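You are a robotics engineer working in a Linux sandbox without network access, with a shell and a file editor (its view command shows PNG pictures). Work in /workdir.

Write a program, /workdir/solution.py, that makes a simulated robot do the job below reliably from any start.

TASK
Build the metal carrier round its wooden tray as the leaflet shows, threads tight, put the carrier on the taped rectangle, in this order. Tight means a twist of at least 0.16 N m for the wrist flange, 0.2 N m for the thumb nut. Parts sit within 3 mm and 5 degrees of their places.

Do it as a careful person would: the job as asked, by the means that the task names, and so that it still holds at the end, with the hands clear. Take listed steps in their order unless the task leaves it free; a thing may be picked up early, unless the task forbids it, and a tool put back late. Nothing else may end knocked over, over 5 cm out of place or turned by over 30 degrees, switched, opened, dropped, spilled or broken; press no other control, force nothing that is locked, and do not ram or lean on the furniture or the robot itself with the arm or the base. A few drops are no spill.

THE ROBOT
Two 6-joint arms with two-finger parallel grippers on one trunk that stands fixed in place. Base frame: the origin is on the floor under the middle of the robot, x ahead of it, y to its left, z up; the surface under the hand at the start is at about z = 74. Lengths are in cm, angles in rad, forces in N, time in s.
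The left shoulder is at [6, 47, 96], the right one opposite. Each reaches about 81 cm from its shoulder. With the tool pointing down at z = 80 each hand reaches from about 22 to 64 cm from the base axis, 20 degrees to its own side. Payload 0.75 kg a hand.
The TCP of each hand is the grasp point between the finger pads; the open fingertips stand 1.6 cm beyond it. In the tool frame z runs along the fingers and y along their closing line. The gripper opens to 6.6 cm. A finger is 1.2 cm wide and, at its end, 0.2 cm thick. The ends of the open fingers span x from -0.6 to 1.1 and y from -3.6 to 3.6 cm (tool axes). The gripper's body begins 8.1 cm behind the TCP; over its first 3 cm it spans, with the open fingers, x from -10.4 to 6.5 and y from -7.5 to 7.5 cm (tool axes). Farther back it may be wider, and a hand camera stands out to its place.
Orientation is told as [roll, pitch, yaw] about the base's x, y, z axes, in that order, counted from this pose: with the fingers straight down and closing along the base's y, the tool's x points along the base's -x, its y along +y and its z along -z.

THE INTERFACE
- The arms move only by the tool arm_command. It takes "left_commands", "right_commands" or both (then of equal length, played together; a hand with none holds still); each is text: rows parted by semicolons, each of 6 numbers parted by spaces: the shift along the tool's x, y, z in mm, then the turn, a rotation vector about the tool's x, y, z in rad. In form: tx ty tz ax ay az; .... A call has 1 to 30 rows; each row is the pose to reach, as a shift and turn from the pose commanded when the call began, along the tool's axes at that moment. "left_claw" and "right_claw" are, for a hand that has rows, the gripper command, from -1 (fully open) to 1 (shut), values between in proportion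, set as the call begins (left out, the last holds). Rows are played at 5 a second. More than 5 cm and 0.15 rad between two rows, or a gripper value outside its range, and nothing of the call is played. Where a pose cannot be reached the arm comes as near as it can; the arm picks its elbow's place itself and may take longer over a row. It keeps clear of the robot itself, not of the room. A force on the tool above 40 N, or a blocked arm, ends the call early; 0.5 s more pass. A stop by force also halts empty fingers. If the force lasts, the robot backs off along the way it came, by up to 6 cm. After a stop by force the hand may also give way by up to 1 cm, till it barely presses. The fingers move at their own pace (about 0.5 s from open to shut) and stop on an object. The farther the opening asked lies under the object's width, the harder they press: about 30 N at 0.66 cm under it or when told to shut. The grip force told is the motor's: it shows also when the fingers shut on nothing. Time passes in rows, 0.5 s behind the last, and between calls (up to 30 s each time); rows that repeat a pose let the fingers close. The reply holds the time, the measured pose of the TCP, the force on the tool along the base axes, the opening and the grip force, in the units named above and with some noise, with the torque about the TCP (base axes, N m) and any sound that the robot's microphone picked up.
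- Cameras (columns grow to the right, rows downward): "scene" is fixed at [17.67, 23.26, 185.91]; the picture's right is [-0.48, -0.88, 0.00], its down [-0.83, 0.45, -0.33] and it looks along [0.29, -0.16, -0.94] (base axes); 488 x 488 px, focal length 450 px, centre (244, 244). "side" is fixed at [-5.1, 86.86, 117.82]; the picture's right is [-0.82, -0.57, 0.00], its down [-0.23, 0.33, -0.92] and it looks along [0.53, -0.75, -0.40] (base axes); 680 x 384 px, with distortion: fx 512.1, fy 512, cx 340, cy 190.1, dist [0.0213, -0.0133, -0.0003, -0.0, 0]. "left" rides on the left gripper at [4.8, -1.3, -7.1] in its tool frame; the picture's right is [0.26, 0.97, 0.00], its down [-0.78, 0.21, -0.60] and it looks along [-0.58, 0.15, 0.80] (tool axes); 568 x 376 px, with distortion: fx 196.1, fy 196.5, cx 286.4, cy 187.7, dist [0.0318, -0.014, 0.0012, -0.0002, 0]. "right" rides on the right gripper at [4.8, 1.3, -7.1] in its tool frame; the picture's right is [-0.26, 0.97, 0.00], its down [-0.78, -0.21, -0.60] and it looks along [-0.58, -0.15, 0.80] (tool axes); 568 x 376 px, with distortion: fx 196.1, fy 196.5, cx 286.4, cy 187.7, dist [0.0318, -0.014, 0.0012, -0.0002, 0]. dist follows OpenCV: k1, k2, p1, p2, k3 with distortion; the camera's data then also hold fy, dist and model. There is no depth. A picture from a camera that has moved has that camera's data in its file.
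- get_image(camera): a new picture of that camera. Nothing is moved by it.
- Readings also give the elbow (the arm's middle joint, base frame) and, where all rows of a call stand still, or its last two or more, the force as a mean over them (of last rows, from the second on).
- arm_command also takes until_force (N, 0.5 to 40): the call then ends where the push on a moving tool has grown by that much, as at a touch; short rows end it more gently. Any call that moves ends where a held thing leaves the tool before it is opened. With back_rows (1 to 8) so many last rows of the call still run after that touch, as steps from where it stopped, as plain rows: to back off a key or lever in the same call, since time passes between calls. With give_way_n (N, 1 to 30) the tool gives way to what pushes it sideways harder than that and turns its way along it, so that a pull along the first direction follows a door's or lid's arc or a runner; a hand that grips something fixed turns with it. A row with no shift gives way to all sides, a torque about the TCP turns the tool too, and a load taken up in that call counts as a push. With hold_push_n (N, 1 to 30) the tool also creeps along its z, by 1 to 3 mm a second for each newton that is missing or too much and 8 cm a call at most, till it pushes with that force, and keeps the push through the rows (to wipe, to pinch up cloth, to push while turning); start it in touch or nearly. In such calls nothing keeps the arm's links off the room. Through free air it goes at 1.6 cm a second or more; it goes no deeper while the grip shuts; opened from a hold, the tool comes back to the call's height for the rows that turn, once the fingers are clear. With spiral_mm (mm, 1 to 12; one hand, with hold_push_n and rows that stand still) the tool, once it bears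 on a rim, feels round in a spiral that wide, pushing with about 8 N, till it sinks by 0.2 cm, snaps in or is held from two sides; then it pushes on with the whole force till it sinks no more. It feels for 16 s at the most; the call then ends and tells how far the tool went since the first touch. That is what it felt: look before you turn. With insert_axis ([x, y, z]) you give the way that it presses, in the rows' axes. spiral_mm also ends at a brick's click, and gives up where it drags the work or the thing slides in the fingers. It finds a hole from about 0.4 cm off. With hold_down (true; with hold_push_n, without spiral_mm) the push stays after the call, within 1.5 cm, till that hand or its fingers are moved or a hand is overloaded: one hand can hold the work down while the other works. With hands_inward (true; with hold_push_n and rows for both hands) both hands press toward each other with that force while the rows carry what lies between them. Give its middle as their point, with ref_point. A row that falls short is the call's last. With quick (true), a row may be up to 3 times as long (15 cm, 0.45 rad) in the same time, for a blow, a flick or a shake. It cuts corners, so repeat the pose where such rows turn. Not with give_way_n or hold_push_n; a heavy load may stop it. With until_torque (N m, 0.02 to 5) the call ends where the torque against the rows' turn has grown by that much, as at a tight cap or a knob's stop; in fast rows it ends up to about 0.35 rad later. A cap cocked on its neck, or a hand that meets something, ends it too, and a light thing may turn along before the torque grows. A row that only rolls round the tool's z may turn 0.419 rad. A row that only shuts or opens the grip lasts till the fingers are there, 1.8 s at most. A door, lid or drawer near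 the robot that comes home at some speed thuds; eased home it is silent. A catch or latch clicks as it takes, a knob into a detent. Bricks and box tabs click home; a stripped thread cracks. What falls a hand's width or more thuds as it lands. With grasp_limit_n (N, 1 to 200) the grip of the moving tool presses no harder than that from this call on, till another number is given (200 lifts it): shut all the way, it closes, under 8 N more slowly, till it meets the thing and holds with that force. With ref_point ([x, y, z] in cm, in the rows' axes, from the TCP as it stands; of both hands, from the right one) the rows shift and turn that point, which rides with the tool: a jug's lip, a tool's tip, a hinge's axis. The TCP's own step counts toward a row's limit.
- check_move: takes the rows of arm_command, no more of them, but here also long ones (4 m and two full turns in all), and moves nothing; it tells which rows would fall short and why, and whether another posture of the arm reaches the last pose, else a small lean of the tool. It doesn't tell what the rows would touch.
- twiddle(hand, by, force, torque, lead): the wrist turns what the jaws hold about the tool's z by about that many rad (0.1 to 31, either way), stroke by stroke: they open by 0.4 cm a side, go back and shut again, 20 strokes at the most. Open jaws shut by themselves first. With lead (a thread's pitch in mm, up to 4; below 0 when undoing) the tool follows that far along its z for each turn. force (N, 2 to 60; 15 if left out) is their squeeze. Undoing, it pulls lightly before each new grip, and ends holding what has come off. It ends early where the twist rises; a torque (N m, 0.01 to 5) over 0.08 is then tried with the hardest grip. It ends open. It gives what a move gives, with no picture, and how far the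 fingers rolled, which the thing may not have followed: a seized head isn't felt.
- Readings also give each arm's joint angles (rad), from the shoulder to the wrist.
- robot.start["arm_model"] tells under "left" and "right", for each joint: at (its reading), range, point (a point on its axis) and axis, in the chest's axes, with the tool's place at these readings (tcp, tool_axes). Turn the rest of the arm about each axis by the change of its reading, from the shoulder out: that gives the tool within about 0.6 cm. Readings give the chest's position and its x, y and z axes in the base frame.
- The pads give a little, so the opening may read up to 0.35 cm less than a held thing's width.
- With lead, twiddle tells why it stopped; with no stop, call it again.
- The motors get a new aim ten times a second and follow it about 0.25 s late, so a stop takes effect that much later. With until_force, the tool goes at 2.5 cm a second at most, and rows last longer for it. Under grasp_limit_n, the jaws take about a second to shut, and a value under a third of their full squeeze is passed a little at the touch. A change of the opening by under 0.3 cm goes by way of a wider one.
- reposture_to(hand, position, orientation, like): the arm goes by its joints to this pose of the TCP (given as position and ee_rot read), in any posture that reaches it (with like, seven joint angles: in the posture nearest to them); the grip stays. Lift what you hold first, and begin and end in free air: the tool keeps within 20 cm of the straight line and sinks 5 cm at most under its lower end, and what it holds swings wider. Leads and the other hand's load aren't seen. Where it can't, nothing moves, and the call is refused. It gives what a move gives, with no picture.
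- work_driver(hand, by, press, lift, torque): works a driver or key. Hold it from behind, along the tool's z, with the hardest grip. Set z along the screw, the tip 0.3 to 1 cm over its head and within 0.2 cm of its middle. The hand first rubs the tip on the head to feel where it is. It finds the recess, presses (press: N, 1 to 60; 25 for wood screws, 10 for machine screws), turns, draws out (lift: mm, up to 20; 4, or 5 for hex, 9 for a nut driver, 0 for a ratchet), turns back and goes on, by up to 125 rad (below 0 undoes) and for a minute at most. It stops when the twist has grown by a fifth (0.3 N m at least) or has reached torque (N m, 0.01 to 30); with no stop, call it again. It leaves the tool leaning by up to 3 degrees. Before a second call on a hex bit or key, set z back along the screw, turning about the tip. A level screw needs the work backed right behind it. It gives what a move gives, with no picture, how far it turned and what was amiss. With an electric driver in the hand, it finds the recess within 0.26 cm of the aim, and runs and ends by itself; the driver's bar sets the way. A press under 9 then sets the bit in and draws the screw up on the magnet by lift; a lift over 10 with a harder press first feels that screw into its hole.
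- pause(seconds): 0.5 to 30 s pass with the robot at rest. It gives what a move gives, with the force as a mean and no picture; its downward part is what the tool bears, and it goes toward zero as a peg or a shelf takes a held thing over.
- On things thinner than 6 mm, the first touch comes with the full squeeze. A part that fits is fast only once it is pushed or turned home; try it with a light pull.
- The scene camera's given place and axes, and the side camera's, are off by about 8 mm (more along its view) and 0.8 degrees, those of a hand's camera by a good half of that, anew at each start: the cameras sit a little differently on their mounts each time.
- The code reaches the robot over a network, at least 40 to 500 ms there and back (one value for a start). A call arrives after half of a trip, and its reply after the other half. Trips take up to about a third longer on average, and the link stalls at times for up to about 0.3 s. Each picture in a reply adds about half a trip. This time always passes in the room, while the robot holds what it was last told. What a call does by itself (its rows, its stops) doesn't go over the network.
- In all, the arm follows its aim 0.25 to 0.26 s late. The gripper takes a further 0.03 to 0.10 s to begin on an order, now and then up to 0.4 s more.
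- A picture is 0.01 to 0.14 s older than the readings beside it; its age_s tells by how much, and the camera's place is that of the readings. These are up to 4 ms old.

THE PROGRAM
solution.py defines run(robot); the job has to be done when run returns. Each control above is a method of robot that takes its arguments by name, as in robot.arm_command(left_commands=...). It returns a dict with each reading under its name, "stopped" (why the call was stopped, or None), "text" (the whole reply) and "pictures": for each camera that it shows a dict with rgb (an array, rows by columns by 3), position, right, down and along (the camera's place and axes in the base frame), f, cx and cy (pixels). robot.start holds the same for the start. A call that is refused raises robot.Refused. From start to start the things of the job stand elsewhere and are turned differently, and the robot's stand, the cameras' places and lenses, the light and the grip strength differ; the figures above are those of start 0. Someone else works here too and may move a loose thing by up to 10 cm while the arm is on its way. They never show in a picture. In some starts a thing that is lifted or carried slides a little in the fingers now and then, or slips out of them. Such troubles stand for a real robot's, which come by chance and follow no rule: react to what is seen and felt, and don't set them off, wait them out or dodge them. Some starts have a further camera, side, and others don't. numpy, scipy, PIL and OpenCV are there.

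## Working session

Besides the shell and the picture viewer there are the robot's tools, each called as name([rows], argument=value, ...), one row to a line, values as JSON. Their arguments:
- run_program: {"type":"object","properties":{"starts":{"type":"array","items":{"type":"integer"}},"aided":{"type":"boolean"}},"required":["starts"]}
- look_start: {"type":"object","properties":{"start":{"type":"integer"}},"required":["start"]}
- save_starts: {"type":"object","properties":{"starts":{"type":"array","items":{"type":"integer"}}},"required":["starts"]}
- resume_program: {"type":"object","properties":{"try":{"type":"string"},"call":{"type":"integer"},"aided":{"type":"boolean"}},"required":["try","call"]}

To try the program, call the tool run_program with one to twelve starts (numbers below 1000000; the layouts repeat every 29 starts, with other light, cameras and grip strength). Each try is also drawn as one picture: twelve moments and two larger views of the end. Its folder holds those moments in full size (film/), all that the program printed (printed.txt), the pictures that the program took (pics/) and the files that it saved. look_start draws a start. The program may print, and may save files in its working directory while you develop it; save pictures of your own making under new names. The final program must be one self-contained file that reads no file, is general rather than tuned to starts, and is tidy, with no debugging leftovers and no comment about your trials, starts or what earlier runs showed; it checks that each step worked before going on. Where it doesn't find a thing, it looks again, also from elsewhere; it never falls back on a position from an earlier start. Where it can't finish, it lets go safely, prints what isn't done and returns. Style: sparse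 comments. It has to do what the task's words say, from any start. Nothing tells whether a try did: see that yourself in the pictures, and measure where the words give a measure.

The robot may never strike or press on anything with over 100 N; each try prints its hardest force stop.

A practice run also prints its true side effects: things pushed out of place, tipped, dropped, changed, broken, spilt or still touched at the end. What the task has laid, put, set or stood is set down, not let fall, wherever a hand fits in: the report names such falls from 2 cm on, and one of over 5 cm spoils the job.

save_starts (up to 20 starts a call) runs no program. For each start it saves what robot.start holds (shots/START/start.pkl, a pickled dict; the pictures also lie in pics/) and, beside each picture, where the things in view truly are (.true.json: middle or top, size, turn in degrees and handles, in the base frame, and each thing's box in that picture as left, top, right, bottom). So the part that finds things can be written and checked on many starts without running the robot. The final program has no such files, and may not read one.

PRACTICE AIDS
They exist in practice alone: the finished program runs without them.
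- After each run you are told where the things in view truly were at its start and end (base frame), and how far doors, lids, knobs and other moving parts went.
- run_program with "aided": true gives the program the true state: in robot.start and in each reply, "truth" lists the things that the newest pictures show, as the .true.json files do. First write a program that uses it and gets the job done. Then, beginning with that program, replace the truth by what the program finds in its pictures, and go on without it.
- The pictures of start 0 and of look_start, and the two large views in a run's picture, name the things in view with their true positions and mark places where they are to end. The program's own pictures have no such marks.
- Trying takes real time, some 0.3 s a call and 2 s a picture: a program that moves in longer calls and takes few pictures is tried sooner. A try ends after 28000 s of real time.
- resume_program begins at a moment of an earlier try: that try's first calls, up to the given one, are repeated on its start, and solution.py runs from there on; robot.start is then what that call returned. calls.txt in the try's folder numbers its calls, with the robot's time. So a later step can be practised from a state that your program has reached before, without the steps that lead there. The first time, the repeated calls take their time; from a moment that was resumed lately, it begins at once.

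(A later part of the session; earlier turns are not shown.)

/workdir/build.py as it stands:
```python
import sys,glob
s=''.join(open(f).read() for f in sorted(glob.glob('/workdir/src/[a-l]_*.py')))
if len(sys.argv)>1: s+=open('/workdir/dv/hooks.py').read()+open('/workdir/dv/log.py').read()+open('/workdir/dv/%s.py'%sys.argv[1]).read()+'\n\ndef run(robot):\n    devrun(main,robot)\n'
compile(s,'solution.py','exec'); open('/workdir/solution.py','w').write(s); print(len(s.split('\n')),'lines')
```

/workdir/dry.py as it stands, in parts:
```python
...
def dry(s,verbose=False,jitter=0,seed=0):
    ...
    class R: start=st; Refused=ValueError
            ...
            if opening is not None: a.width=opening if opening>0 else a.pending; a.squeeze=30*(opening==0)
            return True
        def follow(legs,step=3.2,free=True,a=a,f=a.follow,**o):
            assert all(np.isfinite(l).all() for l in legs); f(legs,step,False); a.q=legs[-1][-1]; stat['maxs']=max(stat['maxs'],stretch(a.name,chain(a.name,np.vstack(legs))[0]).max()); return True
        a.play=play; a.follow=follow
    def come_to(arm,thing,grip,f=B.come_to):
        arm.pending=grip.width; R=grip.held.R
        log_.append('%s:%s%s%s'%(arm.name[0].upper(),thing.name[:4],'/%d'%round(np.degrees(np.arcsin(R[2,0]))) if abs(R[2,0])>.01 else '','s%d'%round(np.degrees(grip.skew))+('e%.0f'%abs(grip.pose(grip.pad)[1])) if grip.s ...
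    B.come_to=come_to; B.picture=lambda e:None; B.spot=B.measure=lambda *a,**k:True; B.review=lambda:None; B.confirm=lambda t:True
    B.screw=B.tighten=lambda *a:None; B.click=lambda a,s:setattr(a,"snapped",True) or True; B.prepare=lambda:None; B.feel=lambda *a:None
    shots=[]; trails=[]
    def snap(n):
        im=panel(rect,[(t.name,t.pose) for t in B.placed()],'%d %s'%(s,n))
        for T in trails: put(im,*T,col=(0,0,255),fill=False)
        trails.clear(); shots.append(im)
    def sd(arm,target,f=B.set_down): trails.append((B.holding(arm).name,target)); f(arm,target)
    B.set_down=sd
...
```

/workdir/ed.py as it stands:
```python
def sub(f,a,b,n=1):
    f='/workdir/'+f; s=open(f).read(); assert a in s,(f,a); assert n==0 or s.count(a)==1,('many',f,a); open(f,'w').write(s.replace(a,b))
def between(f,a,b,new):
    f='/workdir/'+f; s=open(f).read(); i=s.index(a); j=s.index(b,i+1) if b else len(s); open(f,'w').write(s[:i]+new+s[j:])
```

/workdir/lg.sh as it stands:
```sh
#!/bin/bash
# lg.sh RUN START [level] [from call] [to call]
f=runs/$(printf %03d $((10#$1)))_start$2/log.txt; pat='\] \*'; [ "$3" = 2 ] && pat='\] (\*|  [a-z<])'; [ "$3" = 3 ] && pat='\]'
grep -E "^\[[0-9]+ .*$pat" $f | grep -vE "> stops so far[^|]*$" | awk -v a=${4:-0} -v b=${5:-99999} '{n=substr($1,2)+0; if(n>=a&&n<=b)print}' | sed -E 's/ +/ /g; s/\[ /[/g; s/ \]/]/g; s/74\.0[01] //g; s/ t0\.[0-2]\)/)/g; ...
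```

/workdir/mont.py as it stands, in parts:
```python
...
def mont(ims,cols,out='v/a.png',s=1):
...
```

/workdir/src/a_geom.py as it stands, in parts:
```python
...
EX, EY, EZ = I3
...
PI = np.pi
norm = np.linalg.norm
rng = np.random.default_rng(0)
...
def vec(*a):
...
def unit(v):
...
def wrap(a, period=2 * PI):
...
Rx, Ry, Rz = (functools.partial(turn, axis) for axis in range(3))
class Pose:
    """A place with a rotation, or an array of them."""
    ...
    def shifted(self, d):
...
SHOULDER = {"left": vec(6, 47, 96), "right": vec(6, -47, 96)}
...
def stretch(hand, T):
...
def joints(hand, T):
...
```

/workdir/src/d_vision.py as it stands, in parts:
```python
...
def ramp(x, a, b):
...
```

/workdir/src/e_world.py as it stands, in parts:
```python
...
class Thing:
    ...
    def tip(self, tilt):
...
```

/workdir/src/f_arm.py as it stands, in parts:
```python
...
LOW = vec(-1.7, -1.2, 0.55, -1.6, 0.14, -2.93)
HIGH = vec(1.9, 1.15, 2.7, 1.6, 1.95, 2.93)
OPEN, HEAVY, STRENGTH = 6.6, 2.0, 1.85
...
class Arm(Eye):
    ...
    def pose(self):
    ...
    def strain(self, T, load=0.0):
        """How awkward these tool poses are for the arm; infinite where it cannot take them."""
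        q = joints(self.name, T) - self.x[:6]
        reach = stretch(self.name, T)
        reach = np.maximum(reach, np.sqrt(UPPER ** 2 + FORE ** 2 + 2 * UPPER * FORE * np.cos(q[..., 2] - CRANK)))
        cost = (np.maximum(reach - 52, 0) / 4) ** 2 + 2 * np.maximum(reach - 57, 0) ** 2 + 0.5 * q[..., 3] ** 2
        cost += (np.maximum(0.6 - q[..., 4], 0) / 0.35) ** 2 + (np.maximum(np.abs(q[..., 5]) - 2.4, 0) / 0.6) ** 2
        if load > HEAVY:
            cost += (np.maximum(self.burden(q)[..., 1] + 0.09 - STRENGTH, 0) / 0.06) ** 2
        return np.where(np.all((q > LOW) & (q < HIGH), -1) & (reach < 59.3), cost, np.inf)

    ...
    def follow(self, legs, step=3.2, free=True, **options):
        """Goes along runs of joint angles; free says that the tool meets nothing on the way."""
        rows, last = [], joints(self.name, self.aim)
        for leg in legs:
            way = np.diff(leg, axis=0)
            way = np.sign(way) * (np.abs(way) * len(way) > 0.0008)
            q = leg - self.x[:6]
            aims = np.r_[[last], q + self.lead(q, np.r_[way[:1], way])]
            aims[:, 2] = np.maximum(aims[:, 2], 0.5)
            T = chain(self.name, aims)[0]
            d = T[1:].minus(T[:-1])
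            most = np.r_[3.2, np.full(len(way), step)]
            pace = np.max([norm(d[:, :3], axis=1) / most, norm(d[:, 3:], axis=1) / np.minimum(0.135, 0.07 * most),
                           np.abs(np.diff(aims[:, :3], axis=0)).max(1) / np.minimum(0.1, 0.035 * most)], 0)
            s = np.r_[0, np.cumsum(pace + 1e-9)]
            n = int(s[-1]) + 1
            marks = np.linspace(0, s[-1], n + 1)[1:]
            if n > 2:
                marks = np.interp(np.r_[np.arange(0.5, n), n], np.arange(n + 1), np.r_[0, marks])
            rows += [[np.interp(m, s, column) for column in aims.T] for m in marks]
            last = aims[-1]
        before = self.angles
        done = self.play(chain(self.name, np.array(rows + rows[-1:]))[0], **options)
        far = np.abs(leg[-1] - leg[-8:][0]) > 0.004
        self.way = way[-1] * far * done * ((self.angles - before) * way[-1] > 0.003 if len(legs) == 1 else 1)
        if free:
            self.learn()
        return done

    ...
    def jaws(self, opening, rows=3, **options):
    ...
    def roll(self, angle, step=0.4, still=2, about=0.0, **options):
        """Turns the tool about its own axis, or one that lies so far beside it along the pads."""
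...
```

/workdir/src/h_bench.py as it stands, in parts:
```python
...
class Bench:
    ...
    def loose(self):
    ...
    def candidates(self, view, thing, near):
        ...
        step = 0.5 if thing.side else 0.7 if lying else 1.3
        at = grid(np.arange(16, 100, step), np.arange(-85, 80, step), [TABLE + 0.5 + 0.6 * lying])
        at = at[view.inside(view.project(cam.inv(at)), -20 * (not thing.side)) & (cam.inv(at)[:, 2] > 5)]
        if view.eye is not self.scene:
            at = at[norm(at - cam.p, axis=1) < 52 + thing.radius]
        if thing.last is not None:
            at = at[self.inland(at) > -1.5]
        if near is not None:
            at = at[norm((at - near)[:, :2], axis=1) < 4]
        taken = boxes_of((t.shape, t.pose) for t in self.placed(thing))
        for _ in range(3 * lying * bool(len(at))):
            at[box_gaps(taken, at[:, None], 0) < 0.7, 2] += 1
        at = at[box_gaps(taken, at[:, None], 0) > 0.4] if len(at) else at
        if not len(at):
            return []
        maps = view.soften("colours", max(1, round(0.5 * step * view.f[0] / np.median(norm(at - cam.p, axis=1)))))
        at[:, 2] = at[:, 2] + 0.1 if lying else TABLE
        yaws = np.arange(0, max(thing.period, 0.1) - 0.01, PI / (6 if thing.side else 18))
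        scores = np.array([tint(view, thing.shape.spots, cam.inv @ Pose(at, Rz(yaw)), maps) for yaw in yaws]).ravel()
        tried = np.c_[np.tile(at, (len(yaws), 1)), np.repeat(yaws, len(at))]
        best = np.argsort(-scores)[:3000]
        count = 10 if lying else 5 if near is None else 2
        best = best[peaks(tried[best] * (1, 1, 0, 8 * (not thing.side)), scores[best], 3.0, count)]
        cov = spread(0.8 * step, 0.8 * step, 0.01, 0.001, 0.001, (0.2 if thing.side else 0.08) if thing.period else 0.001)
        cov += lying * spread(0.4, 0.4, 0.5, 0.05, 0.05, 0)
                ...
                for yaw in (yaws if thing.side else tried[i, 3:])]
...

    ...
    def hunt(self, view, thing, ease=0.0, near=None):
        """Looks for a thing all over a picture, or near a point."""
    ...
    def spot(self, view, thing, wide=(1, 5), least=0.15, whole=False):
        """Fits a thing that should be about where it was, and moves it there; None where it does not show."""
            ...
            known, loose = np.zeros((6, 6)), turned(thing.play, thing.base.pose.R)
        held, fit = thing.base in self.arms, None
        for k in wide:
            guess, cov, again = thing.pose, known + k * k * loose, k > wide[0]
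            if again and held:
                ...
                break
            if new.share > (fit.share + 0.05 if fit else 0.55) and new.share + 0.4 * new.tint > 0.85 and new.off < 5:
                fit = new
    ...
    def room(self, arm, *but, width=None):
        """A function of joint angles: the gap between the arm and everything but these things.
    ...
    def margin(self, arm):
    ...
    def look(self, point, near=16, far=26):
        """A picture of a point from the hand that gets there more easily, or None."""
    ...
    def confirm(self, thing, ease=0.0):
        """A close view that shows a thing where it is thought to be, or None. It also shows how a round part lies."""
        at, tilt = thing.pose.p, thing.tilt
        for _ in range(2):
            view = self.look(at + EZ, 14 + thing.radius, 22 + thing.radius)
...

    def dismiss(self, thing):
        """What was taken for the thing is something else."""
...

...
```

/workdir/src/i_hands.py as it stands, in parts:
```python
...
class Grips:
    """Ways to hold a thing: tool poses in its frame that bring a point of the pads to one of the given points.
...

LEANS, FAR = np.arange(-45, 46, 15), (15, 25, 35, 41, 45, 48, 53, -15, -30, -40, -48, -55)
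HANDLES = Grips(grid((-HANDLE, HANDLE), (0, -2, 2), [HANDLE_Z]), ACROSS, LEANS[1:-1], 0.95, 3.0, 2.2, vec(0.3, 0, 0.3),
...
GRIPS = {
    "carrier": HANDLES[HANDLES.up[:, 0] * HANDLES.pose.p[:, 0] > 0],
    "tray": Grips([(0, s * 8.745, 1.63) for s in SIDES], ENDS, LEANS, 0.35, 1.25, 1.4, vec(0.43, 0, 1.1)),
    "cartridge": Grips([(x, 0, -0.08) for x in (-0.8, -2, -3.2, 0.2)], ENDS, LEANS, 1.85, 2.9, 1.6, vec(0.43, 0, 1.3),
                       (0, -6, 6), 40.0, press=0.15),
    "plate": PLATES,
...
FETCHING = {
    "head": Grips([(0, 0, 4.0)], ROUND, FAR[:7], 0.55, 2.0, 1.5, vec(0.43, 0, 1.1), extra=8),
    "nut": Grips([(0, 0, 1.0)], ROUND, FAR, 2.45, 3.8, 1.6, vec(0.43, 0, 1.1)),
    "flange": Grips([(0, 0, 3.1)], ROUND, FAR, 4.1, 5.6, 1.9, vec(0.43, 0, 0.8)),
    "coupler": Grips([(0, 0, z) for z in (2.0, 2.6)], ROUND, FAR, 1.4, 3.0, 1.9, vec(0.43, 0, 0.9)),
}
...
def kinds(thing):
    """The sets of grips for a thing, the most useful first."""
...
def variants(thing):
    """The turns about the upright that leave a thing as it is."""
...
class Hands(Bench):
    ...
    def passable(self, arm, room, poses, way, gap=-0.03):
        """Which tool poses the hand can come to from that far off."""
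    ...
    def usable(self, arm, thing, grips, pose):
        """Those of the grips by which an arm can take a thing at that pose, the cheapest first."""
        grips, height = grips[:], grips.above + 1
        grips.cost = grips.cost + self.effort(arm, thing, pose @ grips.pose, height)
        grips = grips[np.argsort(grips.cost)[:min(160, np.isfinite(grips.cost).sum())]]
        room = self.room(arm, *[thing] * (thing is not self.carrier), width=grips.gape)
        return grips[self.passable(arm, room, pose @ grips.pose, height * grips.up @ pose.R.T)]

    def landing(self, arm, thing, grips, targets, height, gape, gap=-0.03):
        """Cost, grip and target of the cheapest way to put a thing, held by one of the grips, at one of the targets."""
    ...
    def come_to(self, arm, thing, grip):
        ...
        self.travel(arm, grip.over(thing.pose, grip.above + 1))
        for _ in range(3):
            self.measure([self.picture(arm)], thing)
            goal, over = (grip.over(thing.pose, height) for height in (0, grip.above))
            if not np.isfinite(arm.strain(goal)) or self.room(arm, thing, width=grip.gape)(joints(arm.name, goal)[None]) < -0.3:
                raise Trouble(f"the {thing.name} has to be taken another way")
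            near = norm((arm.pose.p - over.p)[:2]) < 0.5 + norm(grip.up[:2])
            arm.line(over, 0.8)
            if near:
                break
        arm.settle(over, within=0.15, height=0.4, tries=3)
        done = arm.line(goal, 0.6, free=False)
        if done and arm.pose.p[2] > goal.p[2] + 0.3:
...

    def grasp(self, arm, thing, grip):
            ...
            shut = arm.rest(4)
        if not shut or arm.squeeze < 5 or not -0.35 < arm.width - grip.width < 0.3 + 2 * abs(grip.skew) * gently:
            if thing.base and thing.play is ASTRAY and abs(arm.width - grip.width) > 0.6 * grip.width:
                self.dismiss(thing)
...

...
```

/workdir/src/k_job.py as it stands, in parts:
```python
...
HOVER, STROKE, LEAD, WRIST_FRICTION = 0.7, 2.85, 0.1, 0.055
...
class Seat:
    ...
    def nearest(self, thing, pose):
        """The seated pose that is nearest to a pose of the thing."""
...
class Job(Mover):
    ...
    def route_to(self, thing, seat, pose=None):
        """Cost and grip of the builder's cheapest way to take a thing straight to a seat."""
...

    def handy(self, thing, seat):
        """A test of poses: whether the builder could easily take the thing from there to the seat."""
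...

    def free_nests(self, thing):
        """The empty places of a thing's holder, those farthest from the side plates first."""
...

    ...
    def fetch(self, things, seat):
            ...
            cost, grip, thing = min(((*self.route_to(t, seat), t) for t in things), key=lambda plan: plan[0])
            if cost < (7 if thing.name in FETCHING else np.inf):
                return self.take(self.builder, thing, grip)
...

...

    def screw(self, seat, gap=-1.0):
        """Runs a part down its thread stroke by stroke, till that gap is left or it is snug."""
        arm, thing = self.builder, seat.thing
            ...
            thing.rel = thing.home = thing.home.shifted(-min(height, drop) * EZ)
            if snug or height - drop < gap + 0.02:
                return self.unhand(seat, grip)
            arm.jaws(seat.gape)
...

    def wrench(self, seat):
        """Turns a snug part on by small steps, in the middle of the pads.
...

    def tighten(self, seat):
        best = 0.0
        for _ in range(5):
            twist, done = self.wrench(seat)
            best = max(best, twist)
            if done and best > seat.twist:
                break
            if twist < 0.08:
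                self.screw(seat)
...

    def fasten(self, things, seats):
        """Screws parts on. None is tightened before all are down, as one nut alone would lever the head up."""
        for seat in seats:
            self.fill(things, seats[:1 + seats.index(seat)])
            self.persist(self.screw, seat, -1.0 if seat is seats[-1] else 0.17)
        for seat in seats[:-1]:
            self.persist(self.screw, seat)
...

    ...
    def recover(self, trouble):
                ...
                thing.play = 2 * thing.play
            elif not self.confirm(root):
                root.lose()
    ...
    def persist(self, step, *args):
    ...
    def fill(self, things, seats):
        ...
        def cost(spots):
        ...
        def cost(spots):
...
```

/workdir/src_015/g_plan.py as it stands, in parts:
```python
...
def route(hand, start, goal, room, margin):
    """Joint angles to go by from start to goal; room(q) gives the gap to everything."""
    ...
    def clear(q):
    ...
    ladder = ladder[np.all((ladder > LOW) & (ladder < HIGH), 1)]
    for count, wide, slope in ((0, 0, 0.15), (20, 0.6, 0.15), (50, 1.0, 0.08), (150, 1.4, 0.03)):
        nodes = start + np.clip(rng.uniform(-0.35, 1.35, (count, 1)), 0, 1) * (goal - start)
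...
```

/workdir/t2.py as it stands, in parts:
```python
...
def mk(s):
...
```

```bash
cd /workdir && cat hh5.py | head -40; cat hh6.py; sed -n 1,75p src/e_world.py; W=170 ./lg.sh 17 25 3 475 477 | grep -a " nut " | sort -k7 | awk '{print $4,$5,$7,$8,$9,$11,$12,$13,$14}' | sort -k3 | tail -12
```

```text
# posture decision: all close views of round parts on the table
from hh import *
cl=lambda t:0 if t<.3 else 2 if t>2.6 else 1
def one(s):
    d=loadrun('016_start%d'%s); out=[]; snaps=sorted(int(f[-8:-4]) for f in glob.glob('/workdir/runs/016_start%d/snap*.pkl'%s)); B=load(16,s,snaps[0]); B.parked=set(B.arms)
    for t in B.things:
        if t.side: t.upright=SH(t.name); t.side=Bench_side(t)
    for i,p in enumerate(d['pics']):
        if p['cam']=='scene' or p['n']<snaps[0] or any(f['held'] for f in p['fits']): continue
        v=None
        for t in p['truth'] or ():
            n=[k for k in('nut','flange','coupler') if k in t['name']]
            if not n or not 74<t['centre'][2]<76.2 or t['tilt']==171: continue
            v=v or view_of(d,i); c=to_belief(p,np.array(t['centre'])); P=v.cam.inv(c)
            if P[2]<3 or not 15<norm(P)<26 or not v.inside(v.project(P),25) or P[2]<.75*norm(P): continue
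            v.eye={'left':B.left,'right':B.right}[p['cam']]; v.q=v.eye.q=p['q']; v.eye.x=p['x']; v.eye.width=p['width']
            for o in B.things:
                if o.side: o.base=o.mark=None
            th=next(o for o in B.things if o.name==n[0]); th.last=c; fs=[]
            for tilt in (0.,th.side,PI):
                th.tip(tilt); fs+=[(cl(tilt),f.share,f.tint,f.part,f.length,f.score) for f in B.candidates(v,th,c) if f.part>.6 and norm((f.pose.p-c)[:2])<2]
            if fs: out.append((s,i,n[0],cl(np.radians(t['tilt'])),np.degrees(np.arccos(unit(v.cam.p-c)[2])),np.array(fs)))
    return out
from multiprocessing import Pool
with Pool(2) as P: R=sum(P.map(one,range(12),1),[])
pickle.dump(R,open('hh5.pkl','wb')); print(len(R))
import pickle,numpy as np,collections
R=pickle.load(open('hh5.pkl','rb'))
print(collections.Counter((r[2],r[3]) for r in R))
for nm,f in dict(score=lambda F:F[:,5],sum=lambda F:F[:,1]+F[:,2],l5=lambda F:F[:,4]*(F[:,1]-.5),l6=lambda F:F[:,4]*(F[:,1]-.6),l7=lambda F:F[:,4]*(F[:,1]-.7),
   ln2=lambda F:F[:,5]+.2*np.log(F[:,4]),ln3=lambda F:F[:,5]+.3*np.log(F[:,4]),ln4=lambda F:F[:,5]+.4*np.log(F[:,4]),ln5=lambda F:F[:,5]+.5*np.log(F[:,4])).items():
    bad=[];marg=collections.defaultdict(list)
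    for s,i,n,k,ang,F in R:
        F=F[(F[:,1]>.58)&(F[:,1]+F[:,2]>1.52)]
        if not len(F): continue
        v=f(F)
        if F[v.argmax(),0]!=k: bad.append('%d:%d %s%d>%d a%.0f'%(s,i,n[0],k,F[v.argmax(),0],ang))
        if (F[:,0]==k).any() and (F[:,0]!=k).any(): marg[n[0]+str(k)].append(v[F[:,0]==k].max()-v[F[:,0]!=k].max())
    print(nm,len(bad),bad[:8],{k:np.round(np.sort(v)[:2],2).tolist() for k,v in marg.items()} if nm[:2]=='ln' else '')
print('none',[(s,i,n[0],k,round(ang)) for s,i,n,k,ang,F in R if not ((F[:,1]>.58)&(F[:,1]+F[:,2]>1.52)).any()])


# ---------------------------------------------------------------- things and cameras

class Mark:
    """Where a thing stands on the table, for as long as nothing moves it."""
    LOOSE = spread(3, 3, 0.01, 0.001, 0.001, 0.3)

    def __init__(self, pose, shift=0.3, turn=0.03):
        self.first = self.pose = flat(*pose.p[:2], pose.yaw)
        self.cov = spread(shift, shift, 0.01, 0.001, 0.001, turn)


class Thing:
    """A part. It stands on the table at its mark, or rides on its base (a hand or another thing) at rel.

    Home is where it ought to ride, and play the covariance of rel about that. A round part may also lie on its side,
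    at that tilt, or upside down.
    """

    def __init__(self, name, shape, period, weight, side):
        self.name, self.shape, self.period, self.weight = name, shape, period, weight
        self.upright, self.tilt, self.side = shape, 0.0, side
        self.base = self.rel = self.home = self.mark = self.play = self.last = self.origin = None
        self.radius = norm(np.abs(shape.boxes).sum(1), axis=1).max() if len(shape.boxes) else 0.0

    @property
    def stack(self):
        """The things that it rides on, from the bottom up, and itself."""
        return (self.base.stack if isinstance(self.base, Thing) else []) + [self]

    @property
    def known(self):
        return bool(self.stack[0].mark or self.stack[0].base)

    @property
    def pose(self):
        return self.mark.pose if self.base is None else self.base.pose @ self.rel

    def put(self, pose):
        if self.base is None:
            self.mark.pose = pose
        else:
            self.rel = self.base.pose.inv @ pose

    def stand(self, pose, shift=0.3, turn=0.03):
        self.base, self.mark = None, Mark(pose, shift, turn)

    def ride(self, base, rel, play):
        self.base, self.rel, self.home, self.play, self.mark = base, rel, rel, play, None

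    def tip(self, tilt):
        if self.side:
            self.tilt, self.shape, self.period = tilt, tipped(self.upright, tilt)[1], 2 * PI * (0 < tilt < PI)

    def lose(self):
        self.last = self.pose.p
        self.base = self.mark = None

    def on(self, other):
        return other in self.stack or self.stack[0].base is other


class Eye:
    """The scene camera, with what is known of its errors: x[6:] nudges it."""
    DOUBT = vec(*[1e-3] * 6, 1.0, 1.0, 1.8, 0.012, 0.012, 0.012)

    def __init__(self, name, mount):
        self.name, self.mount, self.x, self.cov = name, mount, np.zeros(12), spread(*self.DOUBT)

    def angles_of(self, view):
        return np.zeros(6)

    def camera(self, q):
        """The camera's pose, and how each error nudges it."""
hunt 147 nut ('(41.88 36.36 'tilt1.6', 'sh0.70') {} 
* take nut (41.88 36.36 lean-54 skew0 cost0.8 
* TROUBLE nut is not it should be measure<come_to<grasp<take<fetch<install<persist
146 left sh0.04 ti0.28 pa1.00 d [0.14 0.17 -0.]
146 left sh0.27 ti0.72 pa1.00 d [-1.07 -4.67 -0.01]
```

```bash
cd /workdir && cat hh.py | head -30; W=170 ./lg.sh 17 25 2 474 497 | cut -c1-140; python vw.py 17:25:146,147,148,152:r s=1 c=2
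```

```text
# offline hunts on the pictures of the drop runs
from fall import *
from sn import load
import re
def cases(run,s):
    d=loadrun('%03d_start%d'%(run,s)); L=open('/workdir/runs/%03d_start%d/log.txt'%(run,s)).read().splitlines(); out=[]
    snaps=sorted(int(f[-8:-4]) for f in glob.glob('/workdir/runs/%03d_start%d/snap*.pkl'%(run,s)))
    for l in L:
        m=re.match(r'\[(\d+) \d+s p\d+\]   hunt (\d+) (\w+) (nut|flange|coupler) ',l)
        if m and int(m[1])>snaps[0]: out.append((d,run,s,max(n for n in snaps if n<=int(m[1])),int(m[2]),m[4],'near' in l))
    return out
_B={}
def setup(c):
    d,run,s,n,i,name,near=c
    if (run,s,n) not in _B:
        B=_B[run,s,n]=load(run,s,n); B.record=lambda *a:None
        for t in B.things:
            if t.side: t.upright=SH(t.name); t.side=Bench_side(t); t.tip(t.tilt and (t.side if t.tilt<3 else PI))
    B=_B[run,s,n]; v=view_of(d,i); p=v.p
    v.eye={'scene':B.scene,'left':B.left,'right':B.right}[p['cam']]; v.q=p['q']; v.eye.x=p['x']
    if v.eye is not B.scene: v.eye.q=p['q']; v.eye.width=p['width']
    B.parked=set(B.arms)
    for t,(nm,T) in zip(B.things,p['state']):
        if t.base is None and T is not None and t.mark: t.mark.pose=Pose(*T)
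    same=[(t,T) for t,(nm,T) in zip(B.things,p['state']) if nm==name]
    th=max((t for t,T in same if t.last is not None),key=lambda t:(not t.known,t.origin is not None),default=None)
    if th is None: return None
    th.base=th.mark=None; B.mistakes=[]
    tr=[t for t in p['truth'] if name in t['name'] and not any(o is not th and o.known and norm((o.pose.p-t['centre'])[:2])<2.5 for o,_ in same)]
    tr=tr[0] if tr and 74<tr[0]['centre'][2]<77 else None
[475 949s p147] * TROUBLE the nut is not where it should be measure<come_to<grasp<take<fetch<install<persist
[477 951s p148] hunt 147 left nut ('(41.88 36.36 y2.3)', 'tilt1.6', 'sh0.70') {}
[477 951s p148] * take left nut (41.88 36.36 y2.3) lean-54 skew0 cost0.8
[487 970s p150] taken w2.41 F[12. -2. -8.] inhand [-0. 0. -0.08] T[17.99 5.29 4.5] y-19 t0
[495 986s p152] * TROUBLE the nut is not where it should be measure<set_down<carry<set_upright<recover<rec<persist
[497 990s p153] hunt 152 left nut ('(46.20 34.17 y91.4)', 'tilt1.6', 'sh0.94') {}
[497 990s p153] * take left nut (46.20 34.17 y91.4) lean-54 skew0 cost1.2
```

View /workdir/v/a.png

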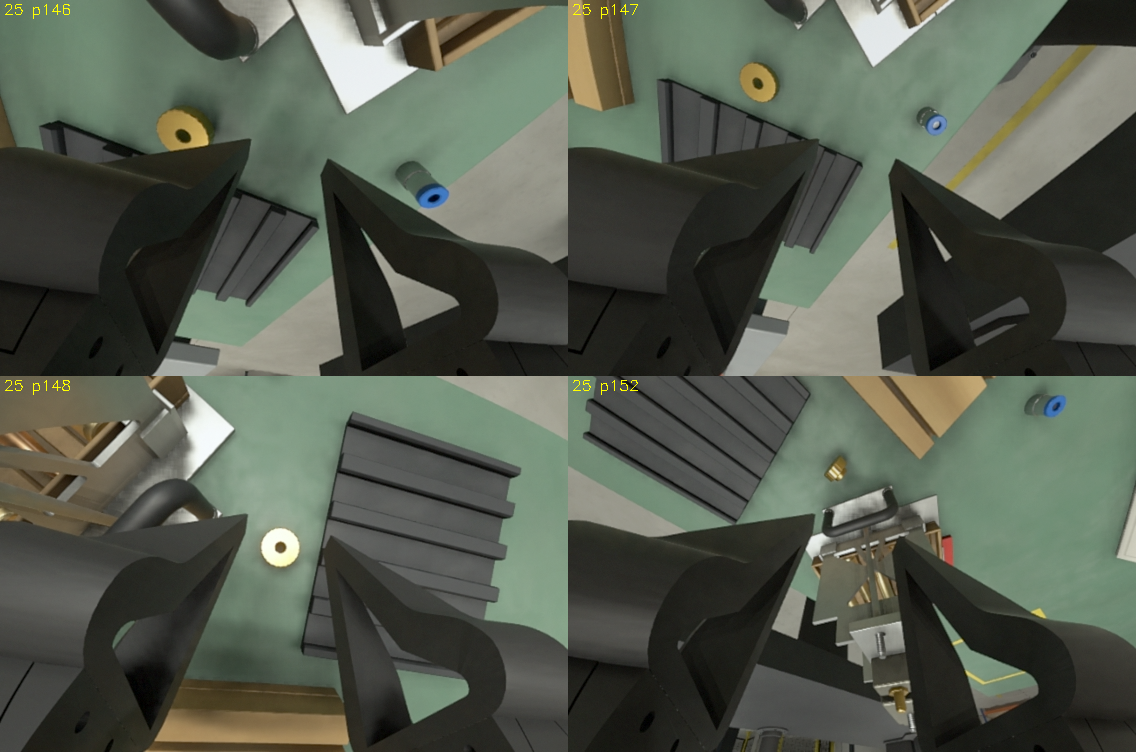

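```bash
cd /workdir && rm -rf src_017 && cp -r src src_017 && cat > p_.py <<'E'
from ed import *
sub('src/f_arm.py','HIGH = vec(1.9, 1.15, 2.7','HIGH = vec(1.9, 1.205, 2.7')
sub('src/f_arm.py','''        if load > HEAVY:
            cost +=''','''        cost += (np.maximum(q[..., 1] - 1.13, 0) / 0.03) ** 2
        if load > HEAVY:
            cost +=''')
sub('src/f_arm.py','''            aims[:, 2] = np.maximum(aims[:, 2], 0.5)
''','''            aims[:, 1], aims[:, 2] = np.minimum(aims[:, 1], 1.215), np.maximum(aims[:, 2], 0.5)
''')
sub('src/i_hands.py','(15, 25, 35, 41, 45, 48, 53, -15, -30, -40, -48, -55)','(15, 25, 35, 41, 45, 48, 51, -15, -30, -40, -48, -52, -55)')
sub('src/i_hands.py','''        if not shut or arm.squeeze < 5 or not -0.35 < arm.width - grip.width < 0.3 + 2 * abs(grip.skew) * gently:
''','''        under, over = min(0.35, 0.4 * grip.width), 0.3 + 2 * abs(grip.skew) * gently
        if not shut or arm.squeeze < 5 or not -under < arm.width - grip.width < over:
''')
sub('src/h_bench.py','''        held, fit = thing.base in self.arms, None
''','''        held, fit = thing.base in self.arms, None
        enough = 0.68 if thing is self.tray and thing.mark and thing.last is None else 0.55  # its grooves look alike
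''')
sub('src/h_bench.py','if fit else 0.55) and','if fit else enough) and')
sub('src/h_bench.py','[:, :2], axis=1) < 4]','[:, :2], axis=1) < 7]')
sub('src/h_bench.py','5 if near is None else 2','5 if near is None else 3')
between('src/h_bench.py','        at, tilt = thing.pose.p, thing.tilt\n','    def dismiss','''        for _ in range(3):
            at, tilt = thing.pose.p, thing.tilt
            view = self.look(at + EZ, 14 + thing.radius, 22 + thing.radius)
            if not view or not (self.hunt(view, thing, ease, at) if thing.side and thing.mark else
                                self.spot(view, thing, least=0.25, whole=True)):
                thing.tip(tilt)
            elif norm(thing.pose.p - at) < 3:
                return view
        return None

''')
sub('src/k_job.py','elif not self.confirm(root):','elif root is self.tray or not self.confirm(root):')
between('src/k_job.py','    def handy(self, thing, seat):','    def free_nests','''    def fair(self, thing, seat):
        """The cost below which a way to a seat is not worth bettering."""
        grips = GRIPS[thing.name] if thing.period else GRIPS[thing.name][:1]
        return max(6, 3 + self.landing(self.builder, thing, grips, seat.pose @ variants(thing), seat.mouth + 1.5, seat.gape)[0])

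    def handy(self, thing, seat):
        """A test of poses: whether the builder could easily take the thing from there to the seat."""
        fair = self.fair(thing, seat)
        return lambda pose: self.route_to(thing, seat, pose)[0] < fair

''')
sub('src/k_job.py','if cost < (7 if thing.name in FETCHING else np.inf):','if cost < (1 + self.fair(thing, seat) if thing.name in FETCHING else np.inf):')
sub('src/k_job.py','''    def screw(self, seat, gap=-1.0):
        """Runs a part down its thread stroke by stroke, till that gap is left or it is snug."""''','''    def screw(self, seat, gap=-1.0, back=0.0):
        """Runs a part down its thread stroke by stroke, till that gap is left or it is snug, and turns it back so far."""''')
sub('src/k_job.py','''            if snug or height - drop < gap + 0.02:
''','''            if snug and back:
                if arm.spun - back < -STROKE:
                    arm.jaws(seat.gape)
                    arm.roll(back)
                    arm.jaws(0, 4)
                arm.roll(-back)
            if snug or height - drop < gap + 0.02:
''')
between('src/k_job.py','    def tighten(self, seat):','            if twist < 0.08:','''    def tighten(self, seat):
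        best, wanted = 0.0, seat.twist + 0.105
        for _ in range(10):
            twist, done = self.wrench(seat)
            best, wanted = max(best, twist), wanted - 0.035 * done
            if done and best > wanted:
                break
''')
between('src/k_job.py','        for seat in seats:\n            self.fill(things, seats[:1','        for seat in seats[:-1]:','''        for seat in seats:
            self.fill(things, [seat])
            self.persist(self.screw, seat, -1.0 if seat is seats[-1] else 0.17, 0.9 * (seat is not seats[0]))
''')
E
python p_.py && grep -n "screw" dv/*.py | cut -c1-200 | head; sed -i 's/B.confirm=lambda t:True/B.confirm=lambda *a:True/' dry.py; time python dry.py > dry_all.txt; grep -c . dry_all.txt; grep -a "FAIL" dry_all.txt | cut -c1-600; awk '{print $1,$3,$5,gsub(/[LR]:/,"")}' dry_all.txt | paste -sd';'
```

```text
dv/e5.py:5:def screw_on(B,arm,thing,seat):
dv/e5.py:26:Job.screw_on=screw_on; Job.click_on=click_on
dv/log.py:91:@wrapm(Job,'screw')
dv/log.py:93:    r=f(B,seat,*a); say('* screwed',seat.thing.name,a,mm(seat.miss(seat.thing)),loc(seat.thing),hd()); return r
29
17 cpu 10 t 652 maxs 58.0 | L:tray(0) | L:nut(0) L:carr/-15(2) | S2(42,24,81) L:cart(0) L:cart(0) L:cart/-15(0) L:cart(0) L:cart(0) | L:plat/30(2) L:plat/30s-12e2(9) | R:head/25(8) L:head/-15(0) | L:nut(0) R:nut/-15(0) L:nut(0) | L:flan/41(3) L:flan(0) | L:coup/25(1) L:coup(0) L:coup/25(0) !the left arm has no free way !the left arm has no free way !the left arm has no free way !the left arm has no free way !the left arm has no free way !the left arm has no free way !the left arm has no free way FAIL the couplers Trouble('the left arm has no free way')
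0 9 713 21;1 9 700 21;2 8 700 21;3 10 726 22;4 13 698 21;5 9 745 22;7 10 699 21;6 16 733 23;8 10 693 21;10 16 773 24;9 26 815 25;11 13 736 22;12 12 729 22;13 10 760 23;14 9 688 21;16 10 729 22;15 18 823 26;17 10 652 20;18 9 689 21;20 9 739 22;19 16 892 26;22 9 718 22;21 19 816 25;23 8 738 22;24 10 731 22;25 10 624 19;26 8 692 21;27 8 704 21;28 11 732 22
real	2m53.962s
user	5m35.592s
sys	0m1.975s
```

```bash
cd /workdir && cat > x.py <<'E'
from dry import *
import dry as D_
g=Job.go; last={}
def go(B,arm,goal,step=3.2):
    try: g(B,arm,goal,step)
    except Trouble:
        if not last:
            q=joints(arm.name,goal); room=B.room(arm); last['q']=q
            print('from',np.round(arm.angles,2),np.round(arm.pose.p,1),'to',np.round(q,2),np.round(goal.p,1),np.round(goal.R[:,2],2),'room',room(np.array([arm.angles,q])),'margin',B.margin(arm))
            print('shaft',np.round(room(joints(arm.name,goal.shifted(np.arange(0,15,1.5)[:,None]*EZ))),1))
            from sn import nearest
            for h in (0,3,6,9): print(nearest(B,arm,joints(arm.name,goal.shifted(h*EZ)),2))
        raise
Job.go=go
sh,B=dry(17); mont(sh,2,'v/a.png',1.5)
E
python x.py | cut -c1-400
```

```text
17 cpu 11 t 760 maxs 58.0 | L:tray(0) | L:nut(0) L:carr/-15(2) | S2(42,24,81) L:cart(0) L:cart(0) L:cart/-15(0) L:cart(0) L:cart(0) | L:plat/30(2) L:plat/30s-12e2(9) | R:head/25(8) L:head/-15(0) | L:nut(0) R:nut/-15(0) L:nut(0) | L:flan/41(3) L:flan(0) | L:coup/25(1) L:coup(0) L:coup/25(0) L:coup(0) | R:carr(2) |
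```

View /workdir/v/a.png

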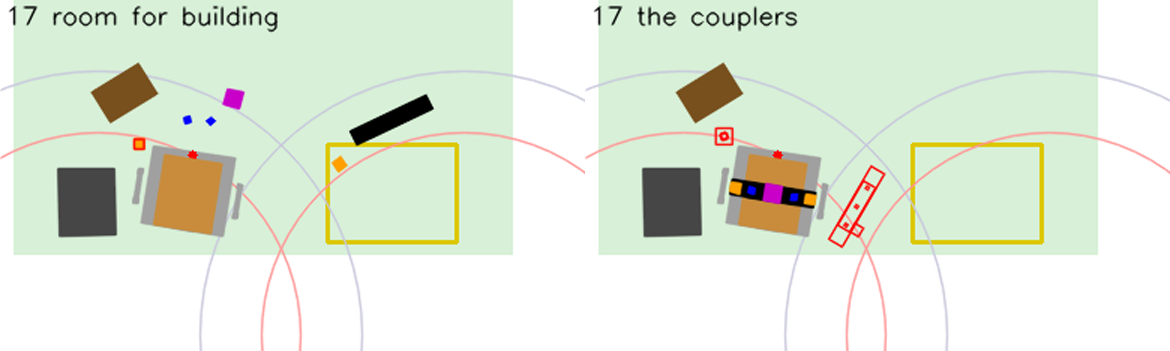

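```bash
cd /workdir && cat > x.py <<'E'
from dry import *
import dev
from sn import nearest
g=Job.go; last={}
def go(B,arm,goal,step=3.2):
    try: g(B,arm,goal,step)
    except Trouble:
        if not last:
            q=joints(arm.name,goal); room=B.room(arm); last['q']=q
            print('from',np.round(arm.angles,2),np.round(arm.pose.p,1),'to',np.round(q,2),np.round(goal.p,1),np.round(goal.R[:,2],2),'room',room(np.array([arm.angles,q])),'margin',B.margin(arm))
            for P in (arm.pose,goal):
                print('shaft',np.round(room(joints(arm.name,P.shifted(np.arange(0,15,1.5)[:,None]*EZ))),1))
                for h in (0,3,6,9): print(nearest(B,arm,joints(arm.name,P.shifted(h*EZ)),1))
            print([route(arm.name,arm.angles,q,room,B.margin(arm)) is not None for _ in range(8)])
        raise
Job.go=go
def one(k):
    rng.random(k*1000+1); last.clear(); dry(17)
from multiprocessing import Pool
with Pool(2) as P: P.map(one,range(8),1)
E
python x.py | cut -c1-260
```

```text
17 cpu 11 t 753 maxs 58.0 | L:tray(0) | L:nut(0) L:carr/-15(2) | S2(42,24,81) L:cart(0) L:cart(0) L:cart/-15(0) L:cart(0) L:cart(0) | L:plat/30(2) L:plat/30s-12e2(9) | R:head/25(8) L:head/-15(0) | L:nut(0) R:nut/-15(0) L:nut(0) | L:flan/41(3) L:flan(0) | L:cou
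from [0.67 0.35 1.35 0.   1.44 1.03] [41.9 18.7 98.2] to [ 0.46  0.79  1.31 -0.29  0.66 -2.53] [60.5 24.1 79.7] [ 0.42 -0.01 -0.91] room [1.622 1.141] margin 1.5989552804755858
shaft [ 1.6  2.7  3.9  5.3  6.7  8.2  9.7 11.1 12.6 14.1]
[(1.62, 'coupler', array([ 0.1, -1.6,  1.3]), array([-1.3, -1. ,  4.6]))]
[(3.93, 'flange', array([0.1, 1.6, 1.3]), array([-4. ,  0.6,  7.3]))]
[(6.73, 'flange', array([0.1, 1.6, 1.3]), array([-4. ,  0.6, 10.3]))]
[(9.0, 'leaflet', array([ 0.1, -1.6,  1.3]), array([-36.1,  15.6,  31.9]))]
shaft [1.1 0.3 0.1 0.3 0.  0.  0.  0.1 0.8 1.8]
[(1.14, 'head', array([ -8.7,  -1.2, -11.5]), array([ 2.6, -5. , -2.7]))]
[(0.12, 'head', array([ -8.7,  -1.2, -11.5]), array([ 2.6, -5. ,  0.3]))]
[(0.04, 'flange', array([ -8.7,  -1.2, -11.5]), array([ 2.6, -5. , -0.2]))]
[(0.03, 'flange', array([ -8.7,  -1.2, -11.5]), array([ 2.6, -5. ,  2.8]))]
[True, True, True, True, True, True, True, True]
17 cpu 15 t 666 maxs 58.0 | L:tray(0) | L:nut(0) L:carr/-15(2) | S2(42,24,81) L:cart(0) L:cart(0) L:cart/-15(0) L:cart(0) L:cart(0) | L:plat/30(2) L:plat/30s-12e2(9) | R:head/25(8) L:head/-15(0) | L:nut(0) R:nut/-15(0) L:nut(0) | L:flan/41(3) L:flan(0) | L:cou
17 cpu 11 t 750 maxs 58.0 | L:tray(0) | L:nut(0) L:carr/-15(2) | S2(42,24,81) L:cart(0) L:cart(0) L:cart/-15(0) L:cart(0) L:cart(0) | L:plat/30(2) L:plat/30s-12e2(9) | R:head/25(8) L:head/-15(0) | L:nut(0) R:nut/-15(0) L:nut(0) | L:flan/41(3) L:flan(0) | L:cou
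17 cpu 10 t 750 maxs 58.0 | L:tray(0) | L:nut(0) L:carr/-15(2) | S2(42,24,81) L:cart(0) L:cart(0) L:cart/-15(0) L:cart(0) L:cart(0) | L:plat/30(2) L:plat/30s-12e2(9) | R:head/25(8) L:head/-15(0) | L:nut(0) R:nut/-15(0) L:nut(0) | L:flan/41(3) L:flan(0) | L:cou
17 cpu 8 t 754 maxs 58.0 | L:tray(0) | L:nut(0) L:carr/-15(2) | S2(42,24,81) L:cart(0) L:cart(0) L:cart/-15(0) L:cart(0) L:cart(0) | L:plat/30(2) L:plat/30s-12e2(9) | R:head/25(8) L:head/-15(0) | L:nut(0) R:nut/-15(0) L:nut(0) | L:flan/41(3) L:flan(0) | L:coup
17 cpu 9 t 754 maxs 58.0 | L:tray(0) | L:nut(0) L:carr/-15(2) | S2(42,24,81) L:cart(0) L:cart(0) L:cart/-15(0) L:cart(0) L:cart(0) | L:plat/30(2) L:plat/30s-12e2(9) | R:head/25(8) L:head/-15(0) | L:nut(0) R:nut/-15(0) L:nut(0) | L:flan/41(3) L:flan(0) | L:coup
from [0.67 0.35 1.35 0.   1.44 1.03] [41.9 18.7 98.2] to [ 0.46  0.79  1.31 -0.29  0.66 -2.53] [60.5 24.1 79.7] [ 0.42 -0.01 -0.91] room [1.622 1.141] margin 1.5989552804755858
shaft [ 1.6  2.7  3.9  5.3  6.7  8.2  9.7 11.1 12.6 14.1]
[(1.62, 'coupler', array([ 0.1, -1.6,  1.3]), array([-1.3, -1. ,  4.6]))]
[(3.93, 'flange', array([0.1, 1.6, 1.3]), array([-4. ,  0.6,  7.3]))]
[(6.73, 'flange', array([0.1, 1.6, 1.3]), array([-4. ,  0.6, 10.3]))]
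[(9.0, 'leaflet', array([ 0.1, -1.6,  1.3]), array([-36.1,  15.6,  31.9]))]
shaft [1.1 0.3 0.1 0.3 0.  0.  0.  0.1 0.8 1.8]
[(1.14, 'head', array([ -8.7,  -1.2, -11.5]), array([ 2.6, -5. , -2.7]))]
[(0.12, 'head', array([ -8.7,  -1.2, -11.5]), array([ 2.6, -5. ,  0.3]))]
[(0.04, 'flange', array([ -8.7,  -1.2, -11.5]), array([ 2.6, -5. , -0.2]))]
[(0.03, 'flange', array([ -8.7,  -1.2, -11.5]), array([ 2.6, -5. ,  2.8]))]
[True, True, True, True, False, False, True, True]
17 cpu 17 t 659 maxs 58.0 | L:tray(0) | L:nut(0) L:carr/-15(2) | S2(42,24,81) L:cart(0) L:cart(0) L:cart/-15(0) L:cart(0) L:cart(0) | L:plat/30(2) L:plat/30s-12e2(9) | R:head/25(8) L:head/-15(0) | L:nut(0) R:nut/-15(0) L:nut(0) | L:flan/41(3) L:flan(0) | L:cou
from [0.67 0.35 1.35 0.   1.44 1.03] [41.9 18.7 98.2] to [ 0.46  0.79  1.31 -0.29  0.66 -2.53] [60.5 24.1 79.7] [ 0.42 -0.01 -0.91] room [1.622 1.141] margin 1.5989552804755858
shaft [ 1.6  2.7  3.9  5.3  6.7  8.2  9.7 11.1 12.6 14.1]
[(1.62, 'coupler', array([ 0.1, -1.6,  1.3]), array([-1.3, -1. ,  4.6]))]
[(3.93, 'flange', array([0.1, 1.6, 1.3]), array([-4. ,  0.6,  7.3]))]
[(6.73, 'flange', array([0.1, 1.6, 1.3]), array([-4. ,  0.6, 10.3]))]
[(9.0, 'leaflet', array([ 0.1, -1.6,  1.3]), array([-36.1,  15.6,  31.9]))]
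shaft [1.1 0.3 0.1 0.3 0.  0.  0.  0.1 0.8 1.8]
[(1.14, 'head', array([ -8.7,  -1.2, -11.5]), array([ 2.6, -5. , -2.7]))]
[(0.12, 'head', array([ -8.7,  -1.2, -11.5]), array([ 2.6, -5. ,  0.3]))]
[(0.04, 'flange', array([ -8.7,  -1.2, -11.5]), array([ 2.6, -5. , -0.2]))]
[(0.03, 'flange', array([ -8.7,  -1.2, -11.5]), array([ 2.6, -5. ,  2.8]))]
[False, False, True, True, True, True, True, True]
17 cpu 13 t 658 maxs 58.3 | L:tray(0) | L:nut(0) L:carr/-15(2) | S2(42,24,81) L:cart(0) L:cart(0) L:cart/-15(0) L:cart(0) L:cart(0) | L:plat/30(2) L:plat/30s-12e2(9) | R:head/25(8) L:head/-15(0) | L:nut(0) R:nut/-15(0) L:nut(0) | L:flan/41(3) L:flan(0) | L:cou
```

```bash
cd /workdir && cat > p_.py <<'E'
from ed import *
sub('src/g_plan.py','(50, 1.0, 0.08), (150, 1.4, 0.03)):','(50, 1.0, 0.08), *[(150, 1.4, 0.03)] * 3):')
sub('src/i_hands.py','''        return grips[self.passable(arm, room, pose @ grips.pose, height * grips.up @ pose.R.T)]
''','''        grips = grips[self.passable(arm, room, pose @ grips.pose, height * grips.up @ pose.R.T)]
        if thing.name in FETCHING:
            grips.cost += 2 * ramp(room(joints(arm.name, (pose @ grips.pose).shifted(7 * EZ))), 1.2, 0)
        return grips[np.argsort(grips.cost)]
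''')
E
python p_.py; grep -n "def ramp" -A3 src/*.py; cat > t12.py <<'E'
# reach margins of the loose things in all layouts, with errors of place and joint readings
from t2 import *
for s in range(29):
    B=mk(s); out=[]
    for t in B.loose():
        r=min(norm((t.pose.p-SHOULDER[a.name])[:2]) for a in B.arms)
        if r>68:
            arm=min(B.arms,key=lambda a:norm((t.pose.p-SHOULDER[a.name])[:2])); u=unit((t.pose.p-SHOULDER[arm.name])*(1,1,0)); res=[]
            for e in (0,.6,1.2,1.8):
                arm.x[1]=-.012*(e>0); res.append(min([B.usable(arm,t,k,t.pose.shifted(e*u)).cost.min(initial=99) for k in kinds(t)])); arm.x[1]=0
            out.append('%s %.1f %s'%(t.name,r,np.round(res)))
    if out: print(s,'; '.join(out))
E
python t12.py
```

```text
src/d_vision.py:5:def ramp(x, a, b):
src/d_vision.py-6-    return np.clip((x - a) / (b - a), 0, 1)
src/d_vision.py-7-
src/d_vision.py-8-
0 coupler 70.6 [99. 99. 99. 99.]
2 coupler 73.3 [ 6. 99. 99. 99.]
3 flange 70.1 [3. 3. 3. 4.]; nut 68.8 [99. 99. 99. 99.]
7 coupler 70.1 [3. 3. 3. 4.]
9 coupler 71.7 [3. 4. 5. 8.]; coupler 68.4 [3. 3. 3. 3.]
10 flange 68.9 [2. 3. 3. 3.]
11 flange 68.2 [99. 99. 99. 99.]
13 coupler 71.1 [ 6.  4.  8. 99.]
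15 coupler 72.0 [99. 99. 99. 99.]
17 flange 70.1 [3. 3. 3. 4.]
18 flange 68.7 [2. 2. 3. 3.]
20 head 69.0 [13. 15. 18. 20.]
21 coupler 71.0 [3. 4. 4. 6.]
22 coupler 69.2 [2. 3. 3. 3.]
24 flange 68.1 [2. 2. 2. 3.]; coupler 68.0 [2. 2. 2. 3.]
26 nut 71.8 [ 4.  6.  8. 99.]
27 coupler 68.9 [2. 2. 3. 3.]
28 flange 70.8 [3. 3. 4. 4.]
```

```bash
cd /workdir && cat > x.py <<'E'
from t2 import *
B=mk(2); t=max(B.couplers,key=lambda t:t.pose.p[0]); arm=B.right; u=unit((t.pose.p-SHOULDER['right'])*(1,1,0)); az=np.arctan2(u[1],u[0])
for e in (0,.6,1.2,1.8,2.4):
  out=[]
  for lean in (-48,-52,-55,-58,-61,-64):
    best=None
    for dy in (0,.13,.26,.39):
      G=Grips([(0,0,2.6)],[az+dy,az+dy+PI],[lean],1.4,3.0,1.9,vec(.43,0,.9)); P=Pose(t.pose.p+e*u)@G.pose
      P=P[stretch('right',P).argmin()]; q=joints('right',P)
      if dy in(0,.26): out.append('%d/%d:%.3f,%.2f,%.1f'%(lean,np.degrees(dy),q[1],q[4],q[3]))
  print(e,' '.join(out))
E
python x.py
```

```text
0 -48/0:1.186,0.37,-0.0 -48/14:1.226,0.50,0.5 -52/0:1.160,0.23,-0.0 -52/14:1.196,0.39,0.7 -55/0:1.148,0.13,0.0 -55/14:1.183,0.34,1.0 -58/0:1.143,0.04,0.0 -58/14:1.177,0.30,1.2 -61/0:1.143,0.05,-3.1 -61/14:1.175,0.30,1.5 -64/0:1.147,0.14,3.1 -64/14:1.179,0.32,1.8
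0.6 -48/0:1.223,0.41,0.0 -48/14:1.272,0.54,0.5 -52/0:1.191,0.26,0.0 -52/14:1.231,0.42,0.7 -55/0:1.177,0.16,-0.0 -55/14:1.215,0.36,0.9 -58/0:1.169,0.07,0.0 -58/14:1.205,0.32,1.1 -61/0:1.167,0.02,3.1 -61/14:1.202,0.30,1.4 -64/0:1.170,0.11,3.1 -64/14:1.204,0.31,1.7
1.2 -48/0:1.268,0.46,-0.0 -48/14:1.333,0.60,0.4 -52/0:1.226,0.30,0.0 -52/14:1.274,0.46,0.6 -55/0:1.207,0.20,-0.0 -55/14:1.251,0.38,0.8 -58/0:1.197,0.10,0.0 -58/14:1.238,0.33,1.0 -61/0:1.193,0.01,0.0 -61/14:1.232,0.31,1.3 -64/0:1.195,0.08,-3.1 -64/14:1.232,0.31,1.6
1.8 -48/0:1.328,0.52,-0.0 -48/14:1.457,0.71,0.4 -52/0:1.267,0.35,0.0 -52/14:1.327,0.50,0.6 -55/0:1.243,0.24,0.0 -55/14:1.293,0.41,0.7 -58/0:1.229,0.14,0.0 -58/14:1.275,0.35,0.9 -61/0:1.222,0.04,0.0 -61/14:1.265,0.32,1.2 -64/0:1.221,0.05,-3.1 -64/14:1.263,0.31,1.5
2.4 -48/0:1.457,0.65,0.0 -48/14:1.456,0.71,0.4 -52/0:1.318,0.40,0.0 -52/14:1.422,0.59,0.5 -55/0:1.284,0.28,0.0 -55/14:1.349,0.46,0.6 -58/0:1.264,0.17,0.0 -58/14:1.319,0.38,0.8 -61/0:1.254,0.08,0.0 -61/14:1.304,0.33,1.1 -64/0:1.251,0.02,-3.1 -64/14:1.298,0.31,1.4
```

```bash
cd /workdir && cat > p_.py <<'E'
from ed import *
sub('src/i_hands.py','-48, -52, -55)','-48, -51, -53.5, -56)')
sub('src/i_hands.py','''        grips, height = grips[:], grips.above + 1
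''','''        grips, height, away = grips[:], grips.above + 1, pose.p - SHOULDER[arm.name]
        if not thing.period:
            grips.pose = Pose(R=Rz(wrap(np.arctan2(away[1], away[0]) - pose.yaw, PI / 12))) @ grips.pose
''')
E
python p_.py; python t12.py | grep -v "\[[0-9. ]\{11\}\]$" | head; time python dry.py > dry_all.txt; grep -a "FAIL" dry_all.txt | cut -c1-600; awk '{print $1,$3,$5,gsub(/[LR]:/,"")}' dry_all.txt | paste -sd';'; python build.py e8
```

```text
0 coupler 70.6 [99. 99. 99. 99.]
2 coupler 73.3 [10. 99. 99. 99.]
3 flange 70.1 [3. 3. 3. 4.]; nut 68.8 [99. 99. 99. 99.]
11 flange 68.2 [99. 99. 99. 99.]
13 coupler 71.1 [ 6.  4.  8. 99.]
15 coupler 72.0 [99. 99. 99. 99.]
20 head 69.0 [13. 15. 18. 20.]
26 nut 71.8 [ 4.  5.  7. 12.]
1 8 703 21;0 10 716 21;2 9 709 21;3 8 730 22;4 11 691 21;5 9 747 22;7 10 686 21;6 18 733 23;8 11 702 21;10 11 772 24;9 22 811 25;11 14 750 22;12 9 721 22;13 9 758 23;14 10 684 21;16 10 737 22;15 20 826 26;17 8 738 22;18 10 698 21;20 11 739 22;19 19 881 26;22 9 741 22;21 18 806 25;23 8 734 22;24 12 735 22;25 12 622 19;27 7 707 21;26 9 686 21;28 9 731 22
2961 lines
real	2m52.921s
user	5m32.957s
sys	0m1.672s
```

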